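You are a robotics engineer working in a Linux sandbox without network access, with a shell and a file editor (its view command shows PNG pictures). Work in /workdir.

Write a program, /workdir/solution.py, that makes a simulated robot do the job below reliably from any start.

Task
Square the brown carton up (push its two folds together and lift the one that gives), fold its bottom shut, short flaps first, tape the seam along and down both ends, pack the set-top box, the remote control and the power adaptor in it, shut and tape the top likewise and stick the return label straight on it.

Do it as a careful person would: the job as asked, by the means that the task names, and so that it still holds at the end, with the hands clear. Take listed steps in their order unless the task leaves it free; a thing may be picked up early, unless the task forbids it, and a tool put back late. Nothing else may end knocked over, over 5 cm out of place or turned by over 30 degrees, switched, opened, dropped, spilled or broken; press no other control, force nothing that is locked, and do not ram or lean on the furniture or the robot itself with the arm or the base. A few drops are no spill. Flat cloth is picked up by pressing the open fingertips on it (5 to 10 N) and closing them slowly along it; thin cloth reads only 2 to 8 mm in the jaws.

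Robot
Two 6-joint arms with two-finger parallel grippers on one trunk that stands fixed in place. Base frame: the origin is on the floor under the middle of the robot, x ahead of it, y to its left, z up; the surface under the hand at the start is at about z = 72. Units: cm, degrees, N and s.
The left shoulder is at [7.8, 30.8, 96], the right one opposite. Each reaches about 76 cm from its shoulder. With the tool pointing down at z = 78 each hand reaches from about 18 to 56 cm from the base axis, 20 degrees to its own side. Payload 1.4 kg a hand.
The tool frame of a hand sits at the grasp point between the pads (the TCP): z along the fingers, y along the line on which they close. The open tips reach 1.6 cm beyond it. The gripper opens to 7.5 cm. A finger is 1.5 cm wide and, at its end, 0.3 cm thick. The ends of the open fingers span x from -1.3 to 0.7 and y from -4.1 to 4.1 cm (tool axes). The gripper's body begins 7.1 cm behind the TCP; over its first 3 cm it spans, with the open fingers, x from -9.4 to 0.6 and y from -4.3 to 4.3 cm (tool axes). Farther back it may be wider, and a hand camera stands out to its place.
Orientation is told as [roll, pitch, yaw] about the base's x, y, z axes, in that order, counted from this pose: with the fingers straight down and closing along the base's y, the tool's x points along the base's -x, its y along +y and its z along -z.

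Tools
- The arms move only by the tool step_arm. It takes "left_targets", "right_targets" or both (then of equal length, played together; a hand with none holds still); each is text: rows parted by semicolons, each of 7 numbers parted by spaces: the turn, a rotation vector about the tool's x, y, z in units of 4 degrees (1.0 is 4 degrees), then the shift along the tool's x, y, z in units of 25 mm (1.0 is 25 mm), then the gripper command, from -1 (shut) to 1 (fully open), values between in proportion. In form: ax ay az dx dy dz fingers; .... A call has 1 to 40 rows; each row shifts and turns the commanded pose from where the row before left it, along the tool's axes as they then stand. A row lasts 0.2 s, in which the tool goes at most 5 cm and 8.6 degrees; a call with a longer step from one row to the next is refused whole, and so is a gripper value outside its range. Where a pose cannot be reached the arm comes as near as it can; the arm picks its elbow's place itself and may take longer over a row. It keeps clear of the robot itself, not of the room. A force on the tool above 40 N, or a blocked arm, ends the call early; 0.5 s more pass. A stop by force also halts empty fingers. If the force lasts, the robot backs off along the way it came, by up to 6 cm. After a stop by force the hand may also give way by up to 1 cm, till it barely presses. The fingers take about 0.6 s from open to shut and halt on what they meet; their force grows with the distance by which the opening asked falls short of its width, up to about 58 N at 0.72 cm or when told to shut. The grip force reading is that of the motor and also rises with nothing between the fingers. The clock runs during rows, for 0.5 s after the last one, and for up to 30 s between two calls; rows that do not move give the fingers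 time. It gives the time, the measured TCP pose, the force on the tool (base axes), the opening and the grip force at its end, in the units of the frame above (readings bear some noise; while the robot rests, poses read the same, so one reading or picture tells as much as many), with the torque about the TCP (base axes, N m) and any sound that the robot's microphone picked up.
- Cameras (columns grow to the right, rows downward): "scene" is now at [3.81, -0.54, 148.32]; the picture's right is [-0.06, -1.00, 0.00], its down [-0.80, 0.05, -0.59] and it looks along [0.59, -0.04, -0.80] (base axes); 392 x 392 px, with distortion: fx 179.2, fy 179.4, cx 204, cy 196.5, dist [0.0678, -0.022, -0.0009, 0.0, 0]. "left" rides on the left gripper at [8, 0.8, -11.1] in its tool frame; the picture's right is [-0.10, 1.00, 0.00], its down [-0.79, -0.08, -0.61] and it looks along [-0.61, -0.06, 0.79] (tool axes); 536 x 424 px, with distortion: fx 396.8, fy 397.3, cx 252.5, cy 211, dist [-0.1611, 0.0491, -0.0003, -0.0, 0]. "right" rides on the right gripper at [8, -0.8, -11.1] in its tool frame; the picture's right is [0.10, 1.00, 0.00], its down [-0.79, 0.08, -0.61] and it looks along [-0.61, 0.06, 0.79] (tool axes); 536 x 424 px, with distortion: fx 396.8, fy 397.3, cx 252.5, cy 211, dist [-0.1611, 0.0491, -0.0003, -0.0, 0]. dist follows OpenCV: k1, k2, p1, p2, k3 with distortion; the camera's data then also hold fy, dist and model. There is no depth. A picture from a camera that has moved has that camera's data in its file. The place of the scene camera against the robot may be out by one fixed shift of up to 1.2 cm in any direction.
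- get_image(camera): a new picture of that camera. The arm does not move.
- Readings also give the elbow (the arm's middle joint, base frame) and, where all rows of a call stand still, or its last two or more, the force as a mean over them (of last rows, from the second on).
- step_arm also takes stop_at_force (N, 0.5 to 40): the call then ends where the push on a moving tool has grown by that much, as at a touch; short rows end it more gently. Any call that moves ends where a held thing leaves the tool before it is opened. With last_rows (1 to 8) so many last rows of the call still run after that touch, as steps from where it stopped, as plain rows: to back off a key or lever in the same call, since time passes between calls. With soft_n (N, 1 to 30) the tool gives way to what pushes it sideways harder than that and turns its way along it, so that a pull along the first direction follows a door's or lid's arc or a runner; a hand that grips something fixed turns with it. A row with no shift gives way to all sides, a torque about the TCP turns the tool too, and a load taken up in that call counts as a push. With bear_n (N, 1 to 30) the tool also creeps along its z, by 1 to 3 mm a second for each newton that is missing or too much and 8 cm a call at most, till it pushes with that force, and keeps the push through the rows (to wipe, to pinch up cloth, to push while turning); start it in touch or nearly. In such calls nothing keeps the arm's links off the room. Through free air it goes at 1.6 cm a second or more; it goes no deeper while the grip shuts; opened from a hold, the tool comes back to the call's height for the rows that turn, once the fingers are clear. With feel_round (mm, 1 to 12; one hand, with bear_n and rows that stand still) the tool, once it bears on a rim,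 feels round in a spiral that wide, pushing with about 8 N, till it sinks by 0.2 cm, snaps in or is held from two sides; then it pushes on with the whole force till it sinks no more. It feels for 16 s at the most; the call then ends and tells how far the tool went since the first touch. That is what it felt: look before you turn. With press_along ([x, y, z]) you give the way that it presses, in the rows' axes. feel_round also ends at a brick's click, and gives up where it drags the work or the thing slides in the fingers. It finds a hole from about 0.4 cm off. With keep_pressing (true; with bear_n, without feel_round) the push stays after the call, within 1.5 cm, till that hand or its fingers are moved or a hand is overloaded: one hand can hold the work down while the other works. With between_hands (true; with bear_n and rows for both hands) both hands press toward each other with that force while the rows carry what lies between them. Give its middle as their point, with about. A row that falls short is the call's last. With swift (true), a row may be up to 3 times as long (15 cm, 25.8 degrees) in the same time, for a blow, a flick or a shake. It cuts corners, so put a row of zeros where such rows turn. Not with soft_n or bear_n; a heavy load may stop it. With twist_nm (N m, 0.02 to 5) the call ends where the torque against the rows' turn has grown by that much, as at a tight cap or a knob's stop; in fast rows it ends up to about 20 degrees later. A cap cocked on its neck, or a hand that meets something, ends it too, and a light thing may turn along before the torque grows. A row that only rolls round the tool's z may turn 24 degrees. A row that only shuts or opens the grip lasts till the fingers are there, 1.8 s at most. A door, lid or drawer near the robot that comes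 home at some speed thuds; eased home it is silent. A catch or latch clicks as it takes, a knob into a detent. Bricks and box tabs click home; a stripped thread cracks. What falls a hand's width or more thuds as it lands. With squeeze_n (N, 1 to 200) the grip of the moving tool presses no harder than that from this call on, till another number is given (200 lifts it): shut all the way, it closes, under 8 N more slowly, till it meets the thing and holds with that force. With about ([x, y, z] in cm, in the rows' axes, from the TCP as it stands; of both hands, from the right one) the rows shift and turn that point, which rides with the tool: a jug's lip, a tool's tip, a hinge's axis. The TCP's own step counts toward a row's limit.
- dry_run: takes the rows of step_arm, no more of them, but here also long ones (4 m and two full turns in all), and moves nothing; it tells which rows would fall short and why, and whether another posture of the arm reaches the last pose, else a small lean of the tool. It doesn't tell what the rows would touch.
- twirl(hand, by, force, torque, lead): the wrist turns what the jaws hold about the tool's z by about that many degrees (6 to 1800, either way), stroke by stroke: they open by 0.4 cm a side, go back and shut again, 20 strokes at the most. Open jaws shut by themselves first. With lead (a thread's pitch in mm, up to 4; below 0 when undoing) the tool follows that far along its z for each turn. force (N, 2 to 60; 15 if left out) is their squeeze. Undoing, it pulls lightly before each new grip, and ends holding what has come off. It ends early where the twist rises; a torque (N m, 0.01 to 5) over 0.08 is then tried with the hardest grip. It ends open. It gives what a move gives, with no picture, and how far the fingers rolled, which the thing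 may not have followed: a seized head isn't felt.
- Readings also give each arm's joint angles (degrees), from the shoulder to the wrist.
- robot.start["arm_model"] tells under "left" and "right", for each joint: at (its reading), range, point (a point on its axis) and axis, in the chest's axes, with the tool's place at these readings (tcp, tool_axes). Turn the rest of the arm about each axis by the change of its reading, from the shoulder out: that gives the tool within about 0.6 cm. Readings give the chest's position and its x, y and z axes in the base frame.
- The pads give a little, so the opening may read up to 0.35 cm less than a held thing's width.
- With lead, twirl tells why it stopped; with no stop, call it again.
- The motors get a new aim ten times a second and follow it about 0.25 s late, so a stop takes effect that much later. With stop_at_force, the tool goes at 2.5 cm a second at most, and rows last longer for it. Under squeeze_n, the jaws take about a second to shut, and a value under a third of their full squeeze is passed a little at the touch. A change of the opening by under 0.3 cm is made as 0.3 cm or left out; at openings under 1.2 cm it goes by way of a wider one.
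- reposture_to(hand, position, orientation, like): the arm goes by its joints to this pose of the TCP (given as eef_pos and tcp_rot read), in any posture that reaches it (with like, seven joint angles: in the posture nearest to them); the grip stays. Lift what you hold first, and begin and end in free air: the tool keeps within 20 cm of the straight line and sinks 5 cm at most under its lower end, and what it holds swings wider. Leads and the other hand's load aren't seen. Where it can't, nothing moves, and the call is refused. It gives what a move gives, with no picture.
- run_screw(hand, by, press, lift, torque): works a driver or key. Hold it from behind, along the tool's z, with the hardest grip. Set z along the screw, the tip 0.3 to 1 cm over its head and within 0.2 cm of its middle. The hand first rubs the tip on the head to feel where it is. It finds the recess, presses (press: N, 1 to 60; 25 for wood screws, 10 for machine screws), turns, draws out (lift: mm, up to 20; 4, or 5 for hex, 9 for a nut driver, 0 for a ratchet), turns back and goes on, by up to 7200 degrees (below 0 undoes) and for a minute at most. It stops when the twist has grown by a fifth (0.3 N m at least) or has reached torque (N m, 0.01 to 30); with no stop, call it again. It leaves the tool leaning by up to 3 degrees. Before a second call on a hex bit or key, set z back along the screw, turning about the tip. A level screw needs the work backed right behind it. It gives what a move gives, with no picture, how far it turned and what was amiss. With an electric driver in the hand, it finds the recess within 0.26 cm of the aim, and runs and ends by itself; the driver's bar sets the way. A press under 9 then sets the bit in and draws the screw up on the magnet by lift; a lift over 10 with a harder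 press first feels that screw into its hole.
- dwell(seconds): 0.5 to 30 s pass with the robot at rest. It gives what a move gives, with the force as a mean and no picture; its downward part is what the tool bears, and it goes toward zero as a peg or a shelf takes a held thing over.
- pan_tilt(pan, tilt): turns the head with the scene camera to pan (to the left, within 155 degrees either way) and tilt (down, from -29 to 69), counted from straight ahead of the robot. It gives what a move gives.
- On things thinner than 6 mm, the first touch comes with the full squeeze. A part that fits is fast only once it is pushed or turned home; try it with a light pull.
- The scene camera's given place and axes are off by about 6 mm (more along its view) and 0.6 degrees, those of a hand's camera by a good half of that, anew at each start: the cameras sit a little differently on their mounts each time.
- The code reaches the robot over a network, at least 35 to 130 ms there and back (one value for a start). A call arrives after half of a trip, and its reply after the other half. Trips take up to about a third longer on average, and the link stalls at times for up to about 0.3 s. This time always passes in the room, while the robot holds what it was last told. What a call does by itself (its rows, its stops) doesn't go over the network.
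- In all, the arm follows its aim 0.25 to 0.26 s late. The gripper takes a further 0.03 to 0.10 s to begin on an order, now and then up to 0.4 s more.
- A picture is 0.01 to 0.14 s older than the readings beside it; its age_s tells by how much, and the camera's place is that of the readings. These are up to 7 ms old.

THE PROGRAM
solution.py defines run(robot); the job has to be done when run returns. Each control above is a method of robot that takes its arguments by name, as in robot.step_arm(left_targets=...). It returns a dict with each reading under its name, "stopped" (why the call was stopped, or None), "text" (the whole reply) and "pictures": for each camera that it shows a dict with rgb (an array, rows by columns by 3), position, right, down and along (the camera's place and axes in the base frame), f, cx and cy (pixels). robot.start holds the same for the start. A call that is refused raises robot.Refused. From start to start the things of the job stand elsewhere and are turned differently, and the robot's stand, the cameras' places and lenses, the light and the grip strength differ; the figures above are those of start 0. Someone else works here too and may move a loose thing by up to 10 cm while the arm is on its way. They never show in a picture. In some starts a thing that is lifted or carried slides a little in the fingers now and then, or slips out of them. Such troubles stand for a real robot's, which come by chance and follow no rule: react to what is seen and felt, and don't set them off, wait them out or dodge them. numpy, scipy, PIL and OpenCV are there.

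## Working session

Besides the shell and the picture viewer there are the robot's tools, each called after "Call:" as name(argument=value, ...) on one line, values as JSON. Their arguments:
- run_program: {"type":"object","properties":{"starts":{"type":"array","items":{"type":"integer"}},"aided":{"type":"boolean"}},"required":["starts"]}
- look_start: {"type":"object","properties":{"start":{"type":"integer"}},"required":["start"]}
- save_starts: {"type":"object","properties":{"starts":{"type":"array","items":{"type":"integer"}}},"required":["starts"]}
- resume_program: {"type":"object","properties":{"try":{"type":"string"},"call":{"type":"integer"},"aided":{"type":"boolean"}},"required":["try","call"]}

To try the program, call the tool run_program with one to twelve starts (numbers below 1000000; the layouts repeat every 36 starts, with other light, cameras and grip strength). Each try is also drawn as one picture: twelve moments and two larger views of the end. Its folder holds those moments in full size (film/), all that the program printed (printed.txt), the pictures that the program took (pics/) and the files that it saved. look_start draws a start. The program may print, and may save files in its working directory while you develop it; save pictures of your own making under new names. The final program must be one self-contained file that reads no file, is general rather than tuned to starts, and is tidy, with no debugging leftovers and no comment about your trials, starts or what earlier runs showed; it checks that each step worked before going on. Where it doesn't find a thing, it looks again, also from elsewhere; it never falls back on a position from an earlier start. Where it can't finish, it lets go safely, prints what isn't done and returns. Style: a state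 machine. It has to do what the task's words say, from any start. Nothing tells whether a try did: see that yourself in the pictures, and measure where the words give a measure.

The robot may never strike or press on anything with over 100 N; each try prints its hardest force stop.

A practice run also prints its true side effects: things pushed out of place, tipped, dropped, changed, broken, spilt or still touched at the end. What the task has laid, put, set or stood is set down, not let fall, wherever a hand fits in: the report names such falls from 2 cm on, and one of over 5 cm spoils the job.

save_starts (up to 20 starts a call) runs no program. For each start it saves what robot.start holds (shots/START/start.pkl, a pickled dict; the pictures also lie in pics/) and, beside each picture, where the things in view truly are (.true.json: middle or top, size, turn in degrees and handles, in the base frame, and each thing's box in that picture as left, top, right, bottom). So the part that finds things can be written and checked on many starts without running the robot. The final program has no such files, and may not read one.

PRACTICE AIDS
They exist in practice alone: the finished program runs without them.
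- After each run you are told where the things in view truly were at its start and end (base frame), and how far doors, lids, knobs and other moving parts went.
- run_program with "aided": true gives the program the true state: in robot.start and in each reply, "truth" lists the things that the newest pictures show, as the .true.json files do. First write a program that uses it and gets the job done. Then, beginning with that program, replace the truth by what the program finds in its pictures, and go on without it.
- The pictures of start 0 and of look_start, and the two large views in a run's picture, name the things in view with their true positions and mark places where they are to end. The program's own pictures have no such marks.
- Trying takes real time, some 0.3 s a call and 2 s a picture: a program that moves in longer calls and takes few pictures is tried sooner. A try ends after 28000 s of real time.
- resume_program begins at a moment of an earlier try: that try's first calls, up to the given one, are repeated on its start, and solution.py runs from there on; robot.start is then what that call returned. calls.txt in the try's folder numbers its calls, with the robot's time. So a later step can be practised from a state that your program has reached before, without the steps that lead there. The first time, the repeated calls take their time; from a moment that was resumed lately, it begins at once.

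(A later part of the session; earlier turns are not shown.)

```bash
cd /workdir && cat src/bench.py src/ways.py src/plans.py
```

```text
# ---------------------------------------------------------------- knowing where things are

class Moved(Trouble):
    """A thing is no longer where it was when the move was planned."""


class Bench:
    """What is known of the table and the things on it, and the ways to look at them and get to them."""

    def __init__(self, robot):
        self.arms = Arms(robot)
        self.eyes = Eyes(self.arms)
        self.table, self.carton, self.gun, self.feeder = None, FlatCarton(), Gun(), Feeder()
        self.items, self.held, self.reserved = [SetTopBox(), Remote(), Adaptor()], {}, []

    def things(self):
        """The things that stand on the table."""
        held = [thing for thing, _ in self.held.values()]
        return [thing for thing in (self.carton, self.gun, self.feeder, *self.items) if thing.floor == TABLE and thing not in held]

    def others(self, *but):
        return [self.table.leaflet] + [block for thing in self.things() if thing.known and thing not in but for block in thing.blocks()]

    def obstacles(self, *but):
        if self.table is None:
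            return [Block.between((0, -200, 0), (200, 200, TABLE + 10))]
        beside = Block.between((self.table.front + 5, -200, 0), (200, self.table.right - 8, TABLE + 14))
        return [TABLE_TOP, beside, *self.others(*but)]

    def rest(self, *hands):
        self.arms.travel({hand: rest_aim(hand) for hand in hands or SIDE}, self.obstacles())

    def views(self, *hands):
        return [self.eyes.view(camera) for camera in ("scene", *hands)]

    def cleared(self, view, thing):
        """A view without the other things that could hide a thing or be taken for it."""
        known = [other for other in self.things() if other.known and other is not thing]
        if isinstance(thing, Card):
            known = [other for other in known if other is self.gun or norm(other.at - view.at) < norm(thing.at - view.at)]
        blocks = [block for other in known if other is not self.carton for block in other.blocks()] + [self.table.leaflet] * (thing.name != "carton")
        view = view.without([block.balls(50) for block in blocks], 0.2)
        if isinstance(thing, Item):
            view.open &= self.table.inside(view.spots(TABLE)) > 0.3
        if self.carton in known and isinstance(self.carton, Carton):
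            look = self.carton.look(view)
            view.open &= ~(look.cover(self.carton.faces()) & (cv2.morphologyEx(look.likeness, cv2.MORPH_CLOSE, np.ones((7, 7))) > 0.3))
        return view

    def best_fit(self, guesses, views, within):
        """Of some guesses at a thing, the one that fits the views best within some distance of its place; and how well."""
        spots, found = plan_spots(TABLE), []
        for guess in guesses:
            allowed = (self.table.inside(spots) > -1) & (np.linalg.norm(spots - level(guess.at, TABLE), axis=-1) < within)
            looks = [guess.look(view) for view in views]
            above = [look for look in looks[1:] if look.view.at[2] > guess.height + 14 and look.agreement(guess.faces())[0] > 0.3]
            starts = [guess] * guess.known + [searched(guess, look, allowed) for look in looks[:1] + above]
            for k, start in enumerate(starts):
                if all(start.way_from(before) > 2 for before in starts[:k]):
                    thing = fitted(start, looks)
                    seen, filled = np.array([look.agreement(thing.faces()) for look in looks]).T
                    found.append((sum(look.score(thing.faces()) for look in looks), seen @ filled / max(seen.sum(), 0.5), thing))
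        return max(found, key=lambda entry: entry[0])[:0:-1]

    def spot(self, thing, views, guesses=None, within=14.0):
        """Brings what is known of a thing up to date, if the views show it."""
        views = [self.cleared(view, thing) for view in views]
        found, quality = self.best_fit(guesses or [thing], views, within if thing.known else 200)
        if quality >= 0.5:
            thing.__class__, thing.__dict__ = type(found), dict(vars(found), known=True)
        return quality >= 0.5

    def locate(self, thing, views, guesses=None):
        """Finds a thing in the views, or else anywhere on the table with the arms out of the way, or else from close by."""
        if self.spot(thing, views, guesses, 200 if isinstance(thing, Item) else 14):
            return
        self.rest()
        views = self.views()
        if self.spot(thing, views, guesses, 200):
            return
        for hand in SIDE:
            if hand not in self.held:
                target = level(thing.at, TABLE) if thing.known else vec(self.table.front + 25, self.table.left - 44 + 24 * SIDE[hand], TABLE)
                for aim in self.eyes.lookouts(hand, target, self.obstacles(), 2, (30, 48), (25, 80)):
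                    self.arms.travel({hand: aim}, self.obstacles())
                    if self.spot(thing, [self.eyes.view(hand)], guesses, 200):
                        return
                self.rest(hand)
        raise Trouble(f"the {thing.name} is not to be seen")

    def look_round(self, guesses=None):
        """Finds the carton, and any other thing that is seen to have left its place."""
        views = self.views()
        self.locate(self.carton, views, guesses)
        for thing in self.things()[1:]:
            seen, filled = thing.look(self.cleared(views[0], thing)).agreement(thing.faces())
            if seen > 0.6 and filled < 0.45:
                self.spot(thing, views)
        return views[0]

    def come_to(self, thing, aims, touched=()):
        """Brings the hands to their aims near a thing and looks once more at it."""
        self.arms.travel(aims, self.obstacles(*touched))
        self.look_closely(thing, *aims)

    def look_closely(self, thing, *hands):
        before = thing.but()
        self.arms.settle(*hands)
        if not self.spot(thing, self.views(*hands)):
            raise Trouble(f"the {thing.name} is not to be seen")
        if thing.way_from(before) > 3:
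            raise Moved(f"the {thing.name} has been moved")


# ---------------------------------------------------------------- the ways of the hands round the carton

class Grasp:
    """A hand's hold on a thing: the TCP's place and the tool's frame, both in the thing's own frame."""

    def __init__(self, hand, point, R):
        self.hand, self.point, self.R = hand, point, R

    def aim(self, thing, gap):
        return Aim(level(thing.at, thing.floor) + thing.R @ self.point, thing.R @ self.R, gap)

    def hover(self, thing, gap):
        return self.aim(thing, gap).but(7 * Z)

    def load(self, thing):
        aim = self.aim(thing, 0)
        return Load(placed(thing.balls(), -aim.R.T @ aim.p, aim.R.T), thing.weight, self.R.T @ (thing.middle - self.point))


def dragging_aim(thing, point, R, up=0.0, push=0.0):
    """A fingertip on the top of a thing, at a point of the thing's own frame."""
    return tip_at(level(thing.at, thing.height + 0.7 * abs(R[2, 0]) + up) + thing.R @ point, R, push=-push * Z)


def squaring_aim(hand, flat, pitch, slide, angle, push=0.0, raised=0.0):
    """A fingertip at one fold of the flat carton as the other fold rises by an angle and the whole slides along."""
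    along = heading(flat.yaw)
    rise = 15 * heading(angle)
    chord = unit(vec(22, 0, 0) + rise)
    start = flat.at + TABLE * Z + (slide * np.interp(angle, (35, 50, 70, 90, 100), (0, 0.25, 0.58, 0.92, 1)) - 18.5) * along
    lift = np.interp(angle, (8, 35, 90, 112), (0, 1.0, 0.8, 0.3))
    if hand == "left":
        lean, tip = np.interp(angle, (50, 70, 90, 112), (30, 35, 45, 52)), start - 0.3 * along + (0.3 + lift) * Z
        force = push * (chord[0] * along + chord[1] * (lift > 0) * Z)
    else:
        lean, tip = np.interp(angle, (114, 137), (20, 8)), start + (22.5 + rise[0]) * along + max(rise[1] + lift - 0.4, 0.1) * Z
        force = -push * (chord[0] * along + chord[1] * Z)
    R = turn(Z, flat.yaw + 90) @ turn(X, -lean) @ turn(Y, -pitch) @ DOWN
    return tip_at(tip + raised * Z, R, push=force)


class Stage:
    """The carton on its way to a goal, which may lie a tumble ahead: its yaw, its bulk and where it is held.

    For a tumble it is held by its centre of mass, where it follows the turn of the hands. It comes down on an
    edge while moving forward, so that the table tips it the rest of the way."""

    TIPPING, SLIDING = ((0, 0.5, 0), (0, 1.0, -1.2), (0, 1.5, -0.6)), (-1.5, 1.0, -1.5, 0.8)
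    TURNS, RUN_UPS = (75, 66, 66), (8, 5, 4)
    TUMBLE = ((0, 0, 0), (0.2, 0.6, 0.25), (0.45, 0.9, 0.5), (0.75, 0.9, 0.75), (1, 0.7, 1), (1, 0, 0.5), (1, -0.3, 0))

    def __init__(self, carton, goal, k):
        bulk, point = carton.bulk()[0], self.SLIDING[carton.tumbles] * Z
        step, self.turn, tilt, lift, back = carton.towards(goal, k / 6), 0.0, 0.0, 0.0, 0.0
        if goal.tumbles > carton.tumbles:
            share, lift, back = self.TUMBLE[k] * vec(1, 1, self.RUN_UPS[carton.tumbles])
            step, self.turn, point = carton.towards(goal, share), share * self.TURNS[carton.tumbles], self.TIPPING[carton.tumbles]
            tilt = np.interp(k, (4, 5, 6), (self.turn, 0.65 * self.turn + 31.5, 90))
        R, middle = step.R @ turn(X, tilt), bulk.centre - carton.height * Z
        centre = level(step.at - back * step.away, TABLE + np.abs(R[2]) @ bulk.size / 2 - R[2] @ middle + lift)
        self.yaw, self.bulk, self.point = step.yaw, Block(middle, bulk.size).placed(centre, R), centre + R @ point


def stages(carton, goal):
    return [Stage(carton, goal, k) for k in range(len(Stage.TUMBLE))]


def clamp_aim(hand, R, stage, off=0.0, push=0.0):
    """The end of a finger's back on an end wall. R is told in the carton's frame."""
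    out = SIDE[hand] * heading(stage.yaw)
    R = turn(Z, stage.yaw) @ turn(X, stage.turn) @ R
    return tip_at(stage.point + (Carton.LENGTH / 2 + 0.15 + off) * out, R, push=-push * out)


def flap_aim(carton, k, R, angle, off=0.0, push=0.0):
    """A fingertip on the outer face of a flap, near its free edge."""
    hinge, out, length = carton.hinge(k)
    cos, sin, _ = heading(angle)
    normal = cos * out + sin * Z
    thickness = 0.25 + 0.8 * abs(R[:, 0] @ normal) + 0.3 * abs(R[:, 1] @ normal)
    reach = length - np.interp(angle, (15, 40, 90, 120), (1.7, 1.2, 1.7, 1.4))
    point = hinge + reach * (cos * Z - sin * out) + (off + thickness) * normal
    return tip_at(point - 1.3 * (k < 2) * carton.away, R, push=-push * normal)


SHORT_FLAPS, LONG_FLAPS = {"left": 1, "right": 0}, {"left": 3, "right": 2}
SHORT_FOLD = ((6, 3), (14, 5), (24, 6), (36, 6), (50, 6), (70, 6), (90, 6), (110, 6), (128, 6), (140, 6), (148, 6))
LONG_FOLD = ((6, 4), (14, 7), (24, 8), (36, 8), (50, 8), (65, 8), (80, 8), (90, 9))


def flap_block(carton, k, angle, inward):
    """A flap, made thicker on its inner or its outer side."""
    hinge, out, length = carton.hinge(k)
    cos, sin, _ = heading(angle)
    R = np.column_stack([cos * out + sin * Z, np.cross(Z, out), cos * Z - sin * out])
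    return Block(hinge + R @ (-1 if inward else 0.7, 0, length / 2), (2, carton.WIDTH if k < 2 else carton.LENGTH, length), R)


TAPE_UP = ((-15, -0.8, -10, 0, 0), (-12.6, -0.8, -10, 1, 0), (-12.4, -0.8, -10, 4.5, 0), (-12.4, 4.8, -10, 4, 0), (-12, 6.4, -10, 1, 0))
TAPE_ON = ((-11, 6.7, -8, 0, 0), (-10.3, 6.3, -8, 0, 2), (-10, 6.3, -8, 0, 5), (1, 6.3, 0, 0, 6))
TAPE_DOWN = ((7, 6.3, 10, 0, 6), (10.8, 6.3, 22, 0, 5), (11.4, 6.4, 28, 0, 0), (13.2, 6, 38, 0, 0), (13.4, 3.3, 46, 0, 0),
             (12.4, 3.3, 47, -3, 0), (12.4, 3, 47, -4.5, 1), (12.4, -1, 48, -4.5, 2))
TAPE_CUT = ((12.4, -1, 41, -4, 1), (12.4, -1, 35, -4, 1), (12.6, -1, 29, -4, 1), (13, -1, 21, -4, 1))
TAPE_OFF = ((13.5, -0.5, 32, 0, 0), (15.5, 0, 34, 0, 0), (15.5, 9, 30, 0, 0))


def roller_aim(carton, along, up, lean, forward=0.0, down=0.0):
    """The hand that has the gun's roller at a point from the carton's middle, the handle leant along the seam."""
    cos, sin, _ = heading(lean)
    gun = np.column_stack([-cos * Z - sin * carton.along, sin * Z - cos * carton.along, -carton.away])
    grip, R = gun @ (Gun.HANDLE - Gun.ROLLER), gun @ Gun.TAPING
    return Aim(carton.centre + along * carton.along + up * Z + grip, R, 0.0, forward * carton.along - down * Z, -R.T @ grip)


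def straddle_aim(carton, R, up, push=0.0):
    """Open fingers on both long flaps, by the end of the seam."""
    return tip_at(carton.rim + 8.5 * carton.along + up * Z, R, np.interp(up, (0.7, 3.7), (4.5, 5.5)), -push * Z)


def steady_aim(carton, R, up, push=0.0):
    """A fingertip on the far flap, out of the gun's way."""
    return tip_at(carton.rim + 6 * carton.along + 5.8 * carton.away + (0.4 + up) * Z, R, push=-push * Z)


def packed(item, carton, along, across, floor, flip):
    return item.but(at=carton.at + along * carton.along + across * carton.away, yaw=carton.yaw + flip, floor=floor)


def packing_way(grasp, place, carton, lean, gap=0.0):
    """The hand's way down the middle of the open carton and then aside to an item's place, leant off the far flap."""
    last = grasp.aim(place, gap)
    last = tip_at(last.tip + math.sin(math.radians(lean)) * place.width / 2 * Z, turn(carton.along, -lean) @ last.R, gap)
    across = (place.at - carton.at) @ carton.away
    top = carton.rim[2] + carton.LONG_FLAP + 1.5 - place.floor
    middle = -(across - 0.2 * lean) * carton.away
    return [last.but(middle + top * Z), last.but(middle + 6 * Z), last.but(4 * Z), last]


def carton_walls(carton):
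    """The four walls of the upright carton, each with its open flap."""
    blocks = []
    for k in range(4):
        hinge, out, length = carton.hinge(k)
        size = (0.3, carton.WIDTH if k < 2 else carton.LENGTH, length + carton.DEPTH)
        blocks.append(Block(hinge + (length - carton.DEPTH) / 2 * Z + 0.9 * (k > 1) * out, size, turn(Z, bearing(out))))
    return blocks


# ---------------------------------------------------------------- choosing places and postures

class Planner(Bench):
    """Chooses places for the things and postures for the hands; each plan ends with the room that it leaves."""

    def frames(self, options, trials, blocks, enough=1.2):
        """For each hand the first tool frame with enough room, else the best.

        trials(hand, R) lists the aims of a move, each with the blocks that the fingertips touch then."""
        chosen, stands, least = {}, itertools.repeat(None), np.inf
        for hand, frames in options.items():
            chosen[hand], spare = best_of(frames, lambda R: (room(hand, aim, blocks, touched, other=other)
                                                             for (aim, touched), other in zip(trials(hand, R), stands)), enough)
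            stands, least = [arm_balls(hand, aim) for aim, _ in trials(hand, chosen[hand])], min(least, spare)
        return chosen, least

    def space(self, thing, place):
        """How far a thing would stay from the others at a place."""
        return clearance(place.balls(), [STAND, *self.reserved, *self.others(thing)])

    def places(self, thing, xs, ys, yaws, cost, gap, real=None):
        """The free ones of some places for a thing, the cheapest first."""
        places = sorted((thing.but(at=vec(x, y, 0), yaw=yaw) for x in xs for y in ys for yaw in yaws), key=cost)
        return (place for place in places if self.table.inside(place.at) > place.footing and self.space(real or thing, place) >= gap)

    def plan_squaring(self, flat):
        """The hands' pitches and how far the carton is to slide."""
        blocks, plans = self.obstacles(self.carton)[1:], []

        def spares(hand, pitch, slide):
            away = 1.5 * SIDE[hand] * heading(flat.yaw)
            aims = [squaring_aim(hand, flat, pitch, slide, angle) for angle in (0, 112, 70, 137)[:3 if hand == "left" else 4]]
            for aim in aims + [aims[0].but(-away), aims[1].but(Z - 2 * away * (hand == "left"))]:
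                yield min(room(hand, aim, blocks), hand_balls(aim, 3)[:, 2].min() - TABLE + 0.5)

        for slide in (10, 7, 12):
            found = {hand: best_of((0, 10, 20, 30), lambda pitch: spares(hand, pitch, slide), 1.2) for hand in SIDE}
            plans.append(({hand: pitch for hand, (pitch, _) in found.items()}, slide, min(1.2, *(s for _, s in found.values()))))
        return max(plans, key=lambda plan: plan[2])

    def plan_drag(self, thing, goal, points):
        """points tells where each hand presses on the thing."""
        def trials(hand, R):
            for share, up in ((0, 0), (1, 0), (0.5, 0), (0, 5), (1, 5)):
                yield dragging_aim(thing.towards(goal, share), points[hand], R, up), [Block.between((0, -200, 0), (200, 200, thing.height))]

        options = {hand: postures(hand, thing.at, range(8, 76, 8), (0, 45, -45)) for hand in points}
        return self.frames(options, trials, self.obstacles(thing)[1:])

    def plan_clamp(self, carton, goal):
        """The frames of the hands that lead the carton to a goal."""
        way = stages(carton, goal)

        def trials(hand, R):
            for k, off, up in [(k, 0.3, 0) for k in (-1, 0, 2, 4)] + [(k, 3, up) for k in (0, -1) for up in (0, 2)]:
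                slab = Block(level(way[k].point, TABLE + 12.5), (Carton.LENGTH, 40, 25), turn(Z, way[k].yaw))
                yield clamp_aim(hand, R, way[k], off).but(up * Z), [slab]

        def options(hand):
            pitches = (60, 55, 65, 50, 70, 45) if goal.tumbles > carton.tumbles else (10, 0, 20, 30, 40, -10, -20, 50, 60, 70)
            for pitch, lean in itertools.product(pitches, (40, 46, 35, 31)):
                yield turn(X, -pitch) @ axes(leaning(SIDE[hand] * X, lean), Y)

        frames, spare = self.frames({hand: options(hand) for hand in SIDE}, trials, self.obstacles(self.carton))
        return frames, min(spare, *(clearance(stage.bulk.balls(4), [STAND, *self.others(self.carton)]) + 0.5 for stage in way[2:]))

    def plan_folding(self, carton, flaps):
        """flaps tells which hand folds which flap."""
        def trials(hand, R):
            k = flaps[hand]
            hinge, out, _ = carton.hinge(k)
            wall = Block(hinge - 6.2 * Z - out, (2, carton.WIDTH if k < 2 else carton.LENGTH, 10), turn(Z, bearing(out)))
            standing = [flap_block(carton, j, -8, False) for j in (2, 3) if k < 2]
            for angle in (140 if k < 2 else 92, 0, 45, 80):
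                yield flap_aim(carton, k, R, angle), [flap_block(carton, k, angle, True), wall, *standing]
            yield flap_aim(carton, k, R, 0, 2.5).but(3 * Z), [flap_block(carton, k, 0, True), *standing]

        def frames(hand, k):
            hinge, out, _ = carton.hinge(k)
            if k < 2:
                return [axes(leaning(out, lean, -carton.away, pitch), -carton.away) for pitch in (19, 15, 24, 29) for lean in (9, 5, 14)]
            return [R for R in postures(hand, hinge, range(20, 70, 7), (0, 30, -30, 60, -60, 90, -90)) if -0.85 < R[:, 2] @ out / -R[2, 2] < -0.3]

        return self.frames({hand: frames(hand, k) for hand, k in flaps.items()}, trials, self.obstacles(self.carton), 0.7 if flaps is SHORT_FLAPS else 1.2)

    def plan_taping(self, carton):
        """The left hand's frames while it straddles the seam and while it steadies the carton."""
        blocks, body = self.obstacles(self.carton, self.gun), [carton.body()]
        gun = Grasp("right", *next(self.gun.holds())).load(self.gun).balls
        way = [roller_aim(carton, *row) for row in TAPE_UP + TAPE_ON + TAPE_DOWN + TAPE_OFF]
        gun_room = min(min(room("right", aim, blocks, held=gun), room("right", aim, body)) for aim in way)
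        stands, half = [arm_balls("right", aim, gun) for aim in way], len(TAPE_UP + TAPE_ON) - 1
        along = carton.along
        options = [axes(leaning(along, pitch, carton.away, side), along) for side in (0, 8, -8) for pitch in (42, 50, 58)]
        straddle, first = best_of(options, lambda R: (room("left", straddle_aim(carton, R, up), blocks, body, other=stands[k])
                                                      for up, k in ((0.5, half), (7, 0), (4, half))), 1.0)
        steady, second = best_of(postures("left", carton.rim, range(36, 76, 8), (0, 30, -30, 60, -60, 90, -90)),
                                 lambda R: (room("left", steady_aim(carton, R, 0.3), blocks, body, other=stand)
                                            for stand in stands[:half - 1:-2]), 1.2)
        return straddle, steady, min(gun_room, first, second)

    def grasp_room(self, grasp, thing, place):
        """The room for a hand that takes a thing at a place, or leaves it there."""
        blocks, gap = self.obstacles(thing)[1:], min(WIDEST, thing.width + 3)
        spare = room(grasp.hand, grasp.aim(place, gap), blocks, [TABLE_TOP] * (thing is self.gun))
        return spare if spare < 0 else min(spare, room(grasp.hand, grasp.hover(place, gap), blocks))

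    def plan_relay(self, thing, wanted, ideal):
        """A grasp that reaches a thing, and a place from which one of the wanted grasps can then take it."""
        firsts = [grasp for grasp in (Grasp(hand, *hold) for hold in thing.holds() for hand in SIDE) if self.grasp_room(grasp, thing, thing) > 0.3]
        for gap, spare in ((4, 1.2), (2, 0.6), (1, 0.3)) * bool(firsts):
            for place in self.places(thing, np.arange(26, 58, 3), np.arange(-72, 12, 2), range(-180, 180, 15),
                                     lambda place: norm((place.at - ideal) * (0.5, 1, 0)) + abs(wrap(place.yaw - thing.yaw)) / 8, gap):
                if any(self.grasp_room(grasp, thing, place) > spare for grasp in wanted):
                    for grasp in firsts:
                        if self.grasp_room(grasp, thing, place) > spare / 2:
                            return grasp, place
        return None

    def plan_packing(self, item, grasp, carton):
        """The item's place in the carton and the hand's lean there. The adaptor goes on top of the set-top box."""
        floor = TABLE + 0.7 + SetTopBox.size[2] * isinstance(item, Adaptor)
        across, lean = (3.9, 9) if isinstance(item, Remote) else (-2.6, 0)
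        under = self.items[0] if isinstance(item, Adaptor) and self.items[0].floor > TABLE else None
        middle = 0 if under is None else (under.at - carton.at) @ carton.along
        shifts = (0, 1, -1) if isinstance(item, Adaptor) else (0, 1, -1, 2, -2)
        places = [packed(item, carton, middle + along, across, floor, flip) for along in shifts for flip in (0, 180)]
        blocks = self.obstacles(self.carton, item)[1:] + carton_walls(carton)
        place, spare = best_of(places, lambda place: (room(grasp.hand, aim, blocks) for aim in packing_way(grasp, place, carton, lean)[::-1]), 0.9)
        return place, lean, spare

    def packing_grasps(self, item, carton):
        """The grasps with which an item can be lowered into the carton."""
        grasps = [Grasp(hand, point, R) for point, R in item.holds() for hand in SIDE if R[2, 2] < -0.95]
        spares = [self.plan_packing(item, grasp, carton)[2] for grasp in grasps]
        return [grasp for grasp, spare in zip(grasps, spares) if spare > min(0.3, max(spares) - 0.3)], max(spares)

    def plan_station(self, carton, yaws, spare):
        """A place near the middle of the work area where a step has room and to which the carton can be led."""
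        def cost(place):
            return norm(place.at - (45, -15, 0)) + abs(place.yaw - yaws[0]) / 3

        def spares(place):
            yield spare(place)
            yield self.plan_clamp(self.carton, place)[1]

        places = itertools.islice(self.places(carton, np.arange(39, 56, 2), np.arange(-35, -6, 2), yaws, cost, 1.5, self.carton), 60)
        return best_of(places, spares, 0.7)
```

```bash
cd /workdir && cat src/moves.py src/job.py
```

```text
# ---------------------------------------------------------------- handling things

class Handler(Planner):
    """The moves that the steps are made of."""

    def go(self, ways, **options):
        if not self.arms.move(ways, **options):
            raise Trouble("an arm was stopped")

    def through(self, stops, **options):
        """Moves through a list of stops, each with an aim for the same hands."""
        self.go({hand: [stop[hand] for stop in stops] for hand in stops[0]}, **options)

    def holding(self, hand):
        return hand in self.held and abs(self.arms.opening(hand) - self.held[hand][0].width) < 0.8

    def pick(self, thing, grasp):
        arms, hand, gap = self.arms, grasp.hand, min(WIDEST, thing.width + 3)
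        self.rest(OTHER[hand])
        self.come_to(thing, {hand: grasp.hover(thing, gap)})
        self.go({hand: grasp.aim(thing, gap).but(3.5 * Z)}, speed=2)
        self.look_closely(thing, hand)
        self.go({hand: grasp.aim(thing, gap).but(3.2 * Z)})
        self.go({hand: grasp.aim(thing, gap)}, speed=1)
        arms.settle(hand, tries=1)
        arms.grip(hand, 0)
        self.held[hand] = (thing, grasp)
        if not self.holding(hand):
            raise Trouble(f"the {thing.name} was missed")
        arms.load[hand] = grasp.load(thing)
        self.go({hand: grasp.hover(thing, 0)}, speed=1.5)
        self.check_hold(hand)

    def check_hold(self, hand):
        if not self.holding(hand):
            raise Trouble(f"the {self.held[hand][0].name} has slipped out")

    def release(self, hand, place, gap):
        """Opens the hand on a thing that has come to stand at a place."""
        thing, _ = self.held.pop(hand)
        vars(thing).update(vars(place))
        self.arms.load[hand] = Load()
        self.arms.grip(hand, gap)

    def put(self, hand, place):
        arms, (thing, grasp) = self.arms, self.held[hand]
        arms.travel({hand: grasp.hover(place, 0)}, self.obstacles())
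        self.check_hold(hand)
        self.go({hand: grasp.aim(place, 0).but(2 * Z)}, speed=2)
        arms.settle(hand)
        self.go({hand: grasp.aim(place, 0).but(-0.3 * Z)}, speed=0.6)
        self.release(hand, place, min(WIDEST, thing.width + 3))
        self.go({hand: grasp.hover(place, None)}, speed=2)

    def direct_grasp(self, thing, wanted):
        grasp, spare = best_of(wanted, lambda grasp: [self.grasp_room(grasp, thing, thing)], 1.0)
        return grasp if spare > 0.15 else None

    def relay(self, thing, wanted, ideal):
        """Sets a thing where one of the wanted grasps can take it, or draws it nearer if no hand can pinch it."""
        plan = self.plan_relay(thing, wanted, ideal)
        if plan is not None:
            self.pick(thing, plan[0])
            self.put(plan[0].hand, plan[1])
        elif isinstance(thing, Item):
            self.draw_near(thing)
        else:
            raise Trouble(f"the {thing.name} is out of reach")

    def take(self, thing, wanted, ideal):
        """Takes a thing with one of the wanted grasps, after moving it to where that can be done; tells the hand."""
        for _ in range(4):
            grasp = self.direct_grasp(thing, wanted)
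            if grasp is not None:
                self.pick(thing, grasp)
                return grasp.hand
            self.relay(thing, wanted, ideal)
        raise Trouble(f"the {thing.name} cannot be taken")

    def drag(self, thing, goal, points, push):
        """Slides a thing over the table under the fingertips."""
        frames, spare = self.plan_drag(thing, goal, points)
        if spare < -0.3:
            raise Trouble(f"the {thing.name} is out of reach")

        def stop(share, up=0.0, push=0.0):
            return {hand: dragging_aim(thing.towards(goal, share), points[hand], frames[hand], up, push) for hand in points}

        self.come_to(thing, stop(0, 5))
        self.through([stop(0, 1), stop(0, 0, push)], speed=1, hold=1)
        self.through([stop(share, 0, push) for share in np.linspace(0.2, 1, 5)], speed=1, hold=2)
        self.through([stop(1), stop(1, 5)], speed=1.5)
        vars(thing).update(at=goal.at, yaw=goal.yaw)

    def draw_near(self, item):
        """Drags an item to the nearest place where a hand can pinch it."""
        grasps = [Grasp(hand, point, R) for point, R in item.holds() for hand in SIDE if abs(R[2, 1]) < 0.05]

        def spares(option):
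            place, hand = option
            yield 0.5 + min(self.space(item, item.towards(place, share)) + 2 * (share < 0.3) for share in np.linspace(0.1, 1, 10))
            yield max(self.grasp_room(grasp, item, place) for grasp in grasps)
            yield self.plan_drag(item, place, {hand: 0 * X})[1]

        places = self.places(item, np.arange(26, 66, 3), np.arange(-60, 28, 3), [item.yaw], lambda place: norm(place.at - item.at), 2)
        (place, hand), _ = best_of(((place, hand) for place in places if norm(place.at - item.at) > 3 for hand in SIDE), spares, 1.0)
        self.rest(OTHER[hand])
        self.drag(item, place, {hand: 0.5 * item.R.T @ unit(item.at - place.at)}, 4)
        self.locate(item, self.views(hand))

    def lead(self, goal):
        """Holds the carton between the fingertips by its end walls and leads it to a goal."""
        arms, carton = self.arms, self.carton
        frames, spare = self.plan_clamp(carton, goal)
        if spare < -0.8:
            raise Trouble("the carton is out of reach")

        def stop(stage, off=0.0, push=0.0, up=0.0):
            return {hand: clamp_aim(hand, frames[hand], stage, off, push).but(up * Z) for hand in SIDE}

        self.come_to(carton, stop(Stage(carton, goal, 0), 3.2, up=2))
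        way, push = stages(carton, goal), 6 if carton.taped else 4
        self.go(stop(way[0], 2), speed=2)
        arms.settle(*SIDE)
        self.through([stop(way[0]), stop(way[0], push=push)], speed=0.7, hold=2)
        if abs(norm(arms.now("left").tip - arms.now("right").tip) - Carton.LENGTH) > 1.6:
            raise Trouble("the carton is not between the fingers")
        self.through([stop(stage, push=push) for stage in way[1:]], speed=1.5, spin=4, hold=2)
        self.through([stop(way[-1]), stop(way[-1], 2.5), stop(way[-1], 3.2, up=2)], speed=1.5)
        vars(carton).update(at=goal.at, yaw=goal.yaw)
        self.rest()

    def make_ready(self, yaws, spare):
        """Slides the carton to a place where the next step has room, unless it stands at one."""
        now = spare(self.carton)
        if now < 0.4:
            goal, then = self.plan_station(self.carton, yaws, spare)
            if then > now + 0.2:
                self.lead(goal)
                self.look_round()

    def fold(self, flaps, way, rests):
        """Bends two flaps in from outside and holds them till the creases have set."""
        carton = self.carton
        frames, spare = self.plan_folding(carton, flaps)
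        if spare < -1:
            raise Trouble("the flaps are out of reach")

        def stop(angle, off=0.0, push=0.0, up=0.0):
            return {hand: flap_aim(carton, k, frames[hand], angle, off, push and push + extra[hand]).but(up * Z) for hand, k in flaps.items()}

        extra = dict.fromkeys(SIDE, 0.0)
        self.come_to(carton, stop(0, 2.5, up=3))
        self.go(stop(0, 1.8), speed=2)
        self.arms.settle(*SIDE)
        self.go(stop(0), speed=1)
        for angle, push in way:
            self.go(stop(angle, push=push), speed=1)
            extra = {hand: float(np.clip(extra[hand] + 2.5 * self.arms.lag(hand), 0, 5)) for hand in SIDE}
        self.arms.dwell(20)
        reached = all(self.arms.lag(hand) < 1.5 for hand in SIDE)
        self.through([stop(angle - 4) for angle, _ in way[:5:-1]] + [stop(75, up=4), stop(0, 2.5, up=3)], speed=1.5)
        if not reached:
            raise Trouble("a flap has not gone down")
        carton.flaps = carton.flaps.copy()
        carton.flaps[list(flaps.values())] = rests
        self.rest()

    def let_go(self):
        """Backs both hands off, sets down what they hold and brings them to rest."""
        arms = self.arms
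        for hand in SIDE:
            arms.resync(hand)
            if hand in self.held and not self.holding(hand):
                del self.held[hand]
                arms.load[hand] = Load()
                arms.grip(hand, WIDEST)
            aim = arms.aim[hand]
            ways = [aim.but(7 * unit(Z - share * aim.R[:, 2])) for share in (1, 0, 5)] + [aim.but(3 * Z), aim]
            arms.move({hand: best_of(ways, lambda way: [room(hand, way, self.obstacles())], 1.0)[0]}, speed=1.5)
        for hand in list(self.held):
            self.put(hand, self.held[hand][0])
        self.rest()


# ---------------------------------------------------------------- the job

class Job(Handler):
    """Each state does one step, checks it and returns the next state."""

    WORK_YAWS, TAPE_YAWS = (95, 85, 105), (130, 124, 136)

    def survey(self):
        self.rest()
        self.arms.reply = self.arms.robot.pan_tilt(pan=-18, tilt=58)
        views = self.views()
        self.table = Table(views[0])
        for thing in self.things():
            self.locate(thing, views)
        flat = self.eyes.calibrate(self.carton, self.obstacles() + [Block.between((0, -200, 0), (200, 200, TABLE + 8))])
        if flat is None:
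            raise Trouble("the cameras do not agree")
        self.carton, views = flat, self.views()
        self.table = Table(views[0])
        for thing in self.things()[1:]:
            self.locate(thing, views)
        self.gun_home, self.taping = None, [Grasp("right", *next(self.gun.holds()))]
        self.parking = vec(self.table.front + 22, self.table.right, 0)
        return self.park_gun

    def park_gun(self):
        """Lays the gun at the table's right end, turned so that it can be taken for taping."""
        self.look_round()
        plan = self.plan_relay(self.gun, self.taping, self.parking)
        if plan is None:
            raise Trouble("the tape gun is out of reach")
        self.pick(self.gun, plan[0])
        self.gun_home = self.gun_home or self.gun.but()
        self.put("right", plan[1])
        return self.make_room

    def make_room(self):
        """Drags the flat carton to where both hands get at its folds."""
        self.rest()
        self.look_round()
        flat = self.carton

        def cost(place):
            return 0.5 * abs(place.at[0] - 43) + 0.3 * abs(place.at[1] + 21) + 0.3 * abs(place.yaw + 90)

        def spares(place):
            yield 2.5 + min(self.space(flat, flat.towards(place, k / 6)) for k in range(1, 6))
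            yield self.plan_squaring(place)[2]

        goal, spare = best_of(self.places(flat, np.arange(37, 56, 3), np.arange(-36, -12, 2), (-90, -82, -98), cost, 1), spares, 1.0)
        if self.plan_squaring(flat)[2] > 0.5 and (goal is None or cost(flat) < cost(goal) + 4):
            return self.square
        if spare < 0:
            self.clear_area(flat.but(at=vec(max(43, self.table.front + 12), self.table.left - 46, 0), yaw=-90))
            return self.make_room
        goal = flat.towards(goal, min(1, 50 / abs(goal.yaw - flat.yaw + 1e-6)))
        pairs = [{"left": -point, "right": point} for point in (11 * X, vec(9, -8, 0), vec(9, 8, 0), -9 * Y, 9 * Y)]
        self.drag(flat, goal, best_of(pairs, lambda points: [self.plan_drag(flat, goal, points)[1]], 1.0)[0], 6)
        return self.make_room

    def clear_area(self, place):
        """Moves the item that is most in the way of a place for the carton."""
        item = min((item for item in self.items if item.floor == TABLE), key=lambda item: clearance(item.balls(), place.blocks()))
        self.reserved = [Block(block.centre, block.size + 4, block.R) for block in place.blocks()]
        try:
            self.relay(item, [Grasp(hand, *hold) for hold in item.holds() for hand in SIDE], item.at)
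        finally:
            self.reserved = []

    def square(self):
        """Pushes the folds together, lifts the one that gives and bends the walls past square, as they spring back."""
        arms, flat = self.arms, self.carton
        pitch, slide, _ = self.plan_squaring(flat)
        along, raised = heading(flat.yaw), dict.fromkeys(SIDE, 0.0)

        def stop(angle, push=0.0, off=0.0, up=0.0):
            return {hand: squaring_aim(hand, flat, pitch[hand], slide, angle, push, raised[hand] + up).but(-SIDE[hand] * off * along)
                    for hand in SIDE}

        self.come_to(flat, stop(0, off=1.2, up=5))
        along = heading(flat.yaw)
        self.go(stop(0, off=1.0, up=1.5), speed=2)
        arms.settle(*SIDE)
        self.go({hand: aim.but(push=-1.5 * Z) for hand, aim in stop(0, off=1.0, up=-0.3).items()}, speed=0.7, hold=1)
        for hand, aim in stop(0).items():
            raised[hand] = float(np.clip(arms.now(hand).tip[2] - aim.tip[2], -0.8, 0.8)) + 0.15
        self.through([stop(0, off=1.0, up=0.4), stop(0, up=0.2), stop(2, 3)], speed=0.7, hold=1)
        for push in (14, 17, 20, 22, 24):
            self.go(stop(8, push), speed=1, hold=1)
            if arms.now("right").tip[2] > TABLE + raised["right"] + 1.0:
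                break
        else:
            raise Trouble("the fold does not give")
        self.through([stop(*row) for row in ((20, 14), (35, 12), (50, 9), (70, 7), (90, 6), (100, 6), (112, 6))], speed=1, hold=1)

        def pressing(angle, push, off=0.0):
            return stop(angle)["right"].but(off * unit(along + Z), push=-push * Z)

        self.go({"right": pressing(114, 7)}, speed=1)
        left = arms.aim["left"]
        self.go({"left": [left.slack(0.7 * Z - 2 * along), left.slack(4 * Z - 6 * along)]}, speed=1.5)
        self.go({"right": [pressing(angle, 6) for angle in (122, 130, 137)]}, speed=1)
        arms.dwell(15)
        self.go({"right": [pressing(angle, 0, off) for angle, off in ((130, 0), (118, 0.3), (105, 1), (92, 2), (80, 3))]}, speed=1.5)
        squared = Carton(flat.at + (slide - 7.5) * along, flat.yaw + 180).but(known=True)
        self.carton = squared.but()
        self.rest()
        self.look_round([squared, flat])
        if isinstance(self.carton, FlatCarton):
            raise Trouble("the carton has fallen flat again")
        return self.tumble

    def tumble(self):
        """Looks how the carton lies, and tips it a quarter turn away from the robot unless the right end is up."""
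        carton = self.carton
        if not carton.taped:
            self.look_round([carton.but(tumbles=k) for k in (0, 1)])
        else:
            tumbles = ("taped", "plain", "open").index(carton.top_in(self.look_round())) + 1
            self.look_round([carton.but(tumbles=tumbles, skew=0.0, flaps=np.full(4, 90.0 * (tumbles == 1)))])
        if carton.tumbles == (3 if carton.taped else 1):
            return self.pack if carton.taped else self.fold_short

        def tumble_room(place):
            return self.plan_clamp(place, place.tumbled())[1]

        def short_room(place):
            return self.plan_folding(place, SHORT_FLAPS)[1]

        next_room = (short_room, tumble_room, self.packing_room)[carton.tumbles]
        goal, _ = self.plan_station(carton.tumbled(), self.WORK_YAWS, next_room)
        if goal is None or self.plan_clamp(carton, goal)[1] < 0.2:
            self.make_ready(self.WORK_YAWS, tumble_room)
            goal, _ = self.plan_station(carton.tumbled(), self.WORK_YAWS, next_room)
        if goal is None:
            raise Trouble("there is no room to turn the carton")
        self.lead(goal)
        return self.tumble

    def fold_short(self):
        self.look_round()
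        self.make_ready(self.WORK_YAWS, lambda place: self.plan_folding(place, SHORT_FLAPS)[1])
        self.fold(SHORT_FLAPS, SHORT_FOLD, 87)
        return self.fold_long

    def fold_long(self):
        self.look_round()
        self.make_ready(self.TAPE_YAWS, lambda place: min(self.plan_taping(place)[2], self.plan_folding(place, LONG_FLAPS)[1]))
        self.fold(LONG_FLAPS, LONG_FOLD, 53)
        return self.tape

    def tape(self):
        """Runs the gun up one end wall, along the seam and down the other, while the left hand holds the flaps down."""
        arms, carton = self.arms, self.carton
        self.look_round()
        self.make_ready(self.TAPE_YAWS, lambda place: self.plan_taping(place)[2])
        self.take(self.gun, self.taping, self.parking)
        straddle, steady, _ = self.plan_taping(carton)

        def roll(*rows):
            arms.heard = ""
            self.through([{"right": roller_aim(carton, *row)} for row in rows], speed=0.7, hold=2)
            self.check_hold("right")
            return arms.heard

        arms.travel({"right": roller_aim(carton, -17, 3, -10)}, self.obstacles())
        self.come_to(carton, {"left": straddle_aim(carton, straddle, 7.5)})
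        self.go({"left": straddle_aim(carton, straddle, 6), "right": roller_aim(carton, *TAPE_UP[0])}, speed=1.5)
        arms.settle(*SIDE)
        self.go({"left": [straddle_aim(carton, straddle, up, push) for up, push in ((3.7, 2), (2.2, 7), (0.7, 12), (0.5, 15))]}, speed=1)
        if "rip" not in roll(*TAPE_UP[1:]):
            raise Trouble("the tape has not stuck to the end wall")
        roll(*TAPE_ON)
        left = arms.aim["left"]
        self.go({"left": [left.slack(), left.slack(3 * Z + 2 * carton.along, 0)]}, speed=1)
        arms.travel({"left": steady_aim(carton, steady, 3)}, self.obstacles(carton) + [carton.body()])
        arms.settle("left")
        self.go({"left": steady_aim(carton, steady, 0, 15)}, speed=1)
        roll(*TAPE_DOWN)
        cut = any("snap" in roll(row) for row in TAPE_CUT)
        roll(*TAPE_OFF)
        self.go({"left": [steady_aim(carton, steady, 0), steady_aim(carton, steady, 4).but(2 * carton.away)]}, speed=1)
        self.put("right", self.gun)
        self.rest()
        if carton.top_in(self.look_round()) != "taped":
            raise Trouble("the tape does not hold the flaps")
        carton.flaps = np.full(4, 90.0)
        if not cut:
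            raise Trouble("the tape's end is loose")
        return self.tumble if carton.tumbles == 1 else self.return_gun

    def packing_room(self, place):
        return min(self.packing_grasps(self.items[0], place)[1] + 0.3, self.plan_folding(place, SHORT_FLAPS)[1])

    def pack(self):
        """Lowers the next item into the carton."""
        arms, carton = self.arms, self.carton
        item = next((item for item in self.items if item.floor == TABLE), None)
        if item is None:
            return self.fold_short
        self.rest()
        self.look_round()
        self.locate(item, self.views())
        self.make_ready(self.WORK_YAWS, self.packing_room)
        hand = self.take(item, self.packing_grasps(item, carton)[0], vec(38, 2, 0))
        grasp = self.held[hand][1]
        place, lean, _ = self.plan_packing(item, grasp, carton)
        self.come_to(carton, {hand: packing_way(grasp, place, carton, lean)[0]})
        self.check_hold(hand)
        place, lean, _ = self.plan_packing(item, grasp, carton)
        way = packing_way(grasp, place, carton, lean)
        for aim in way[:-1]:
            self.go({hand: aim}, speed=1.5)
            arms.settle(hand, tries=1)
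        self.go({hand: way[-1].but(-0.3 * Z)}, speed=0.6)
        self.release(hand, place, item.width + 0.9)
        self.go({hand: packing_way(grasp, place, carton, lean, item.width + 0.9)[-2::-1]}, speed=1.5)
        return self.pack

    def return_gun(self):
        self.look_round()
        home = self.gun_home
        wanted = [grasp for grasp in (Grasp("right", *hold) for hold in self.gun.holds()) if self.grasp_room(grasp, self.gun, home) > 0.2]
        self.put(self.take(self.gun, wanted, self.parking), home)
        return self.label

    def label(self):
        self.rest()
        return None

    def step(self, state):
        try:
            return state()
        except Trouble as trouble:
            print(f"{state.__name__}: {trouble}")
        try:
            self.let_go()
        except Trouble as trouble:
            print(f"letting go: {trouble}")
        return state

    def run(self, state):
        visits = {}
        while state is not None and visits.get(state, 0) < 7:
            visits[state] = visits.get(state, 0) + 1
            state = self.step(state)


def run(robot):
    job = Job(robot)
    job.run(job.survey)
```

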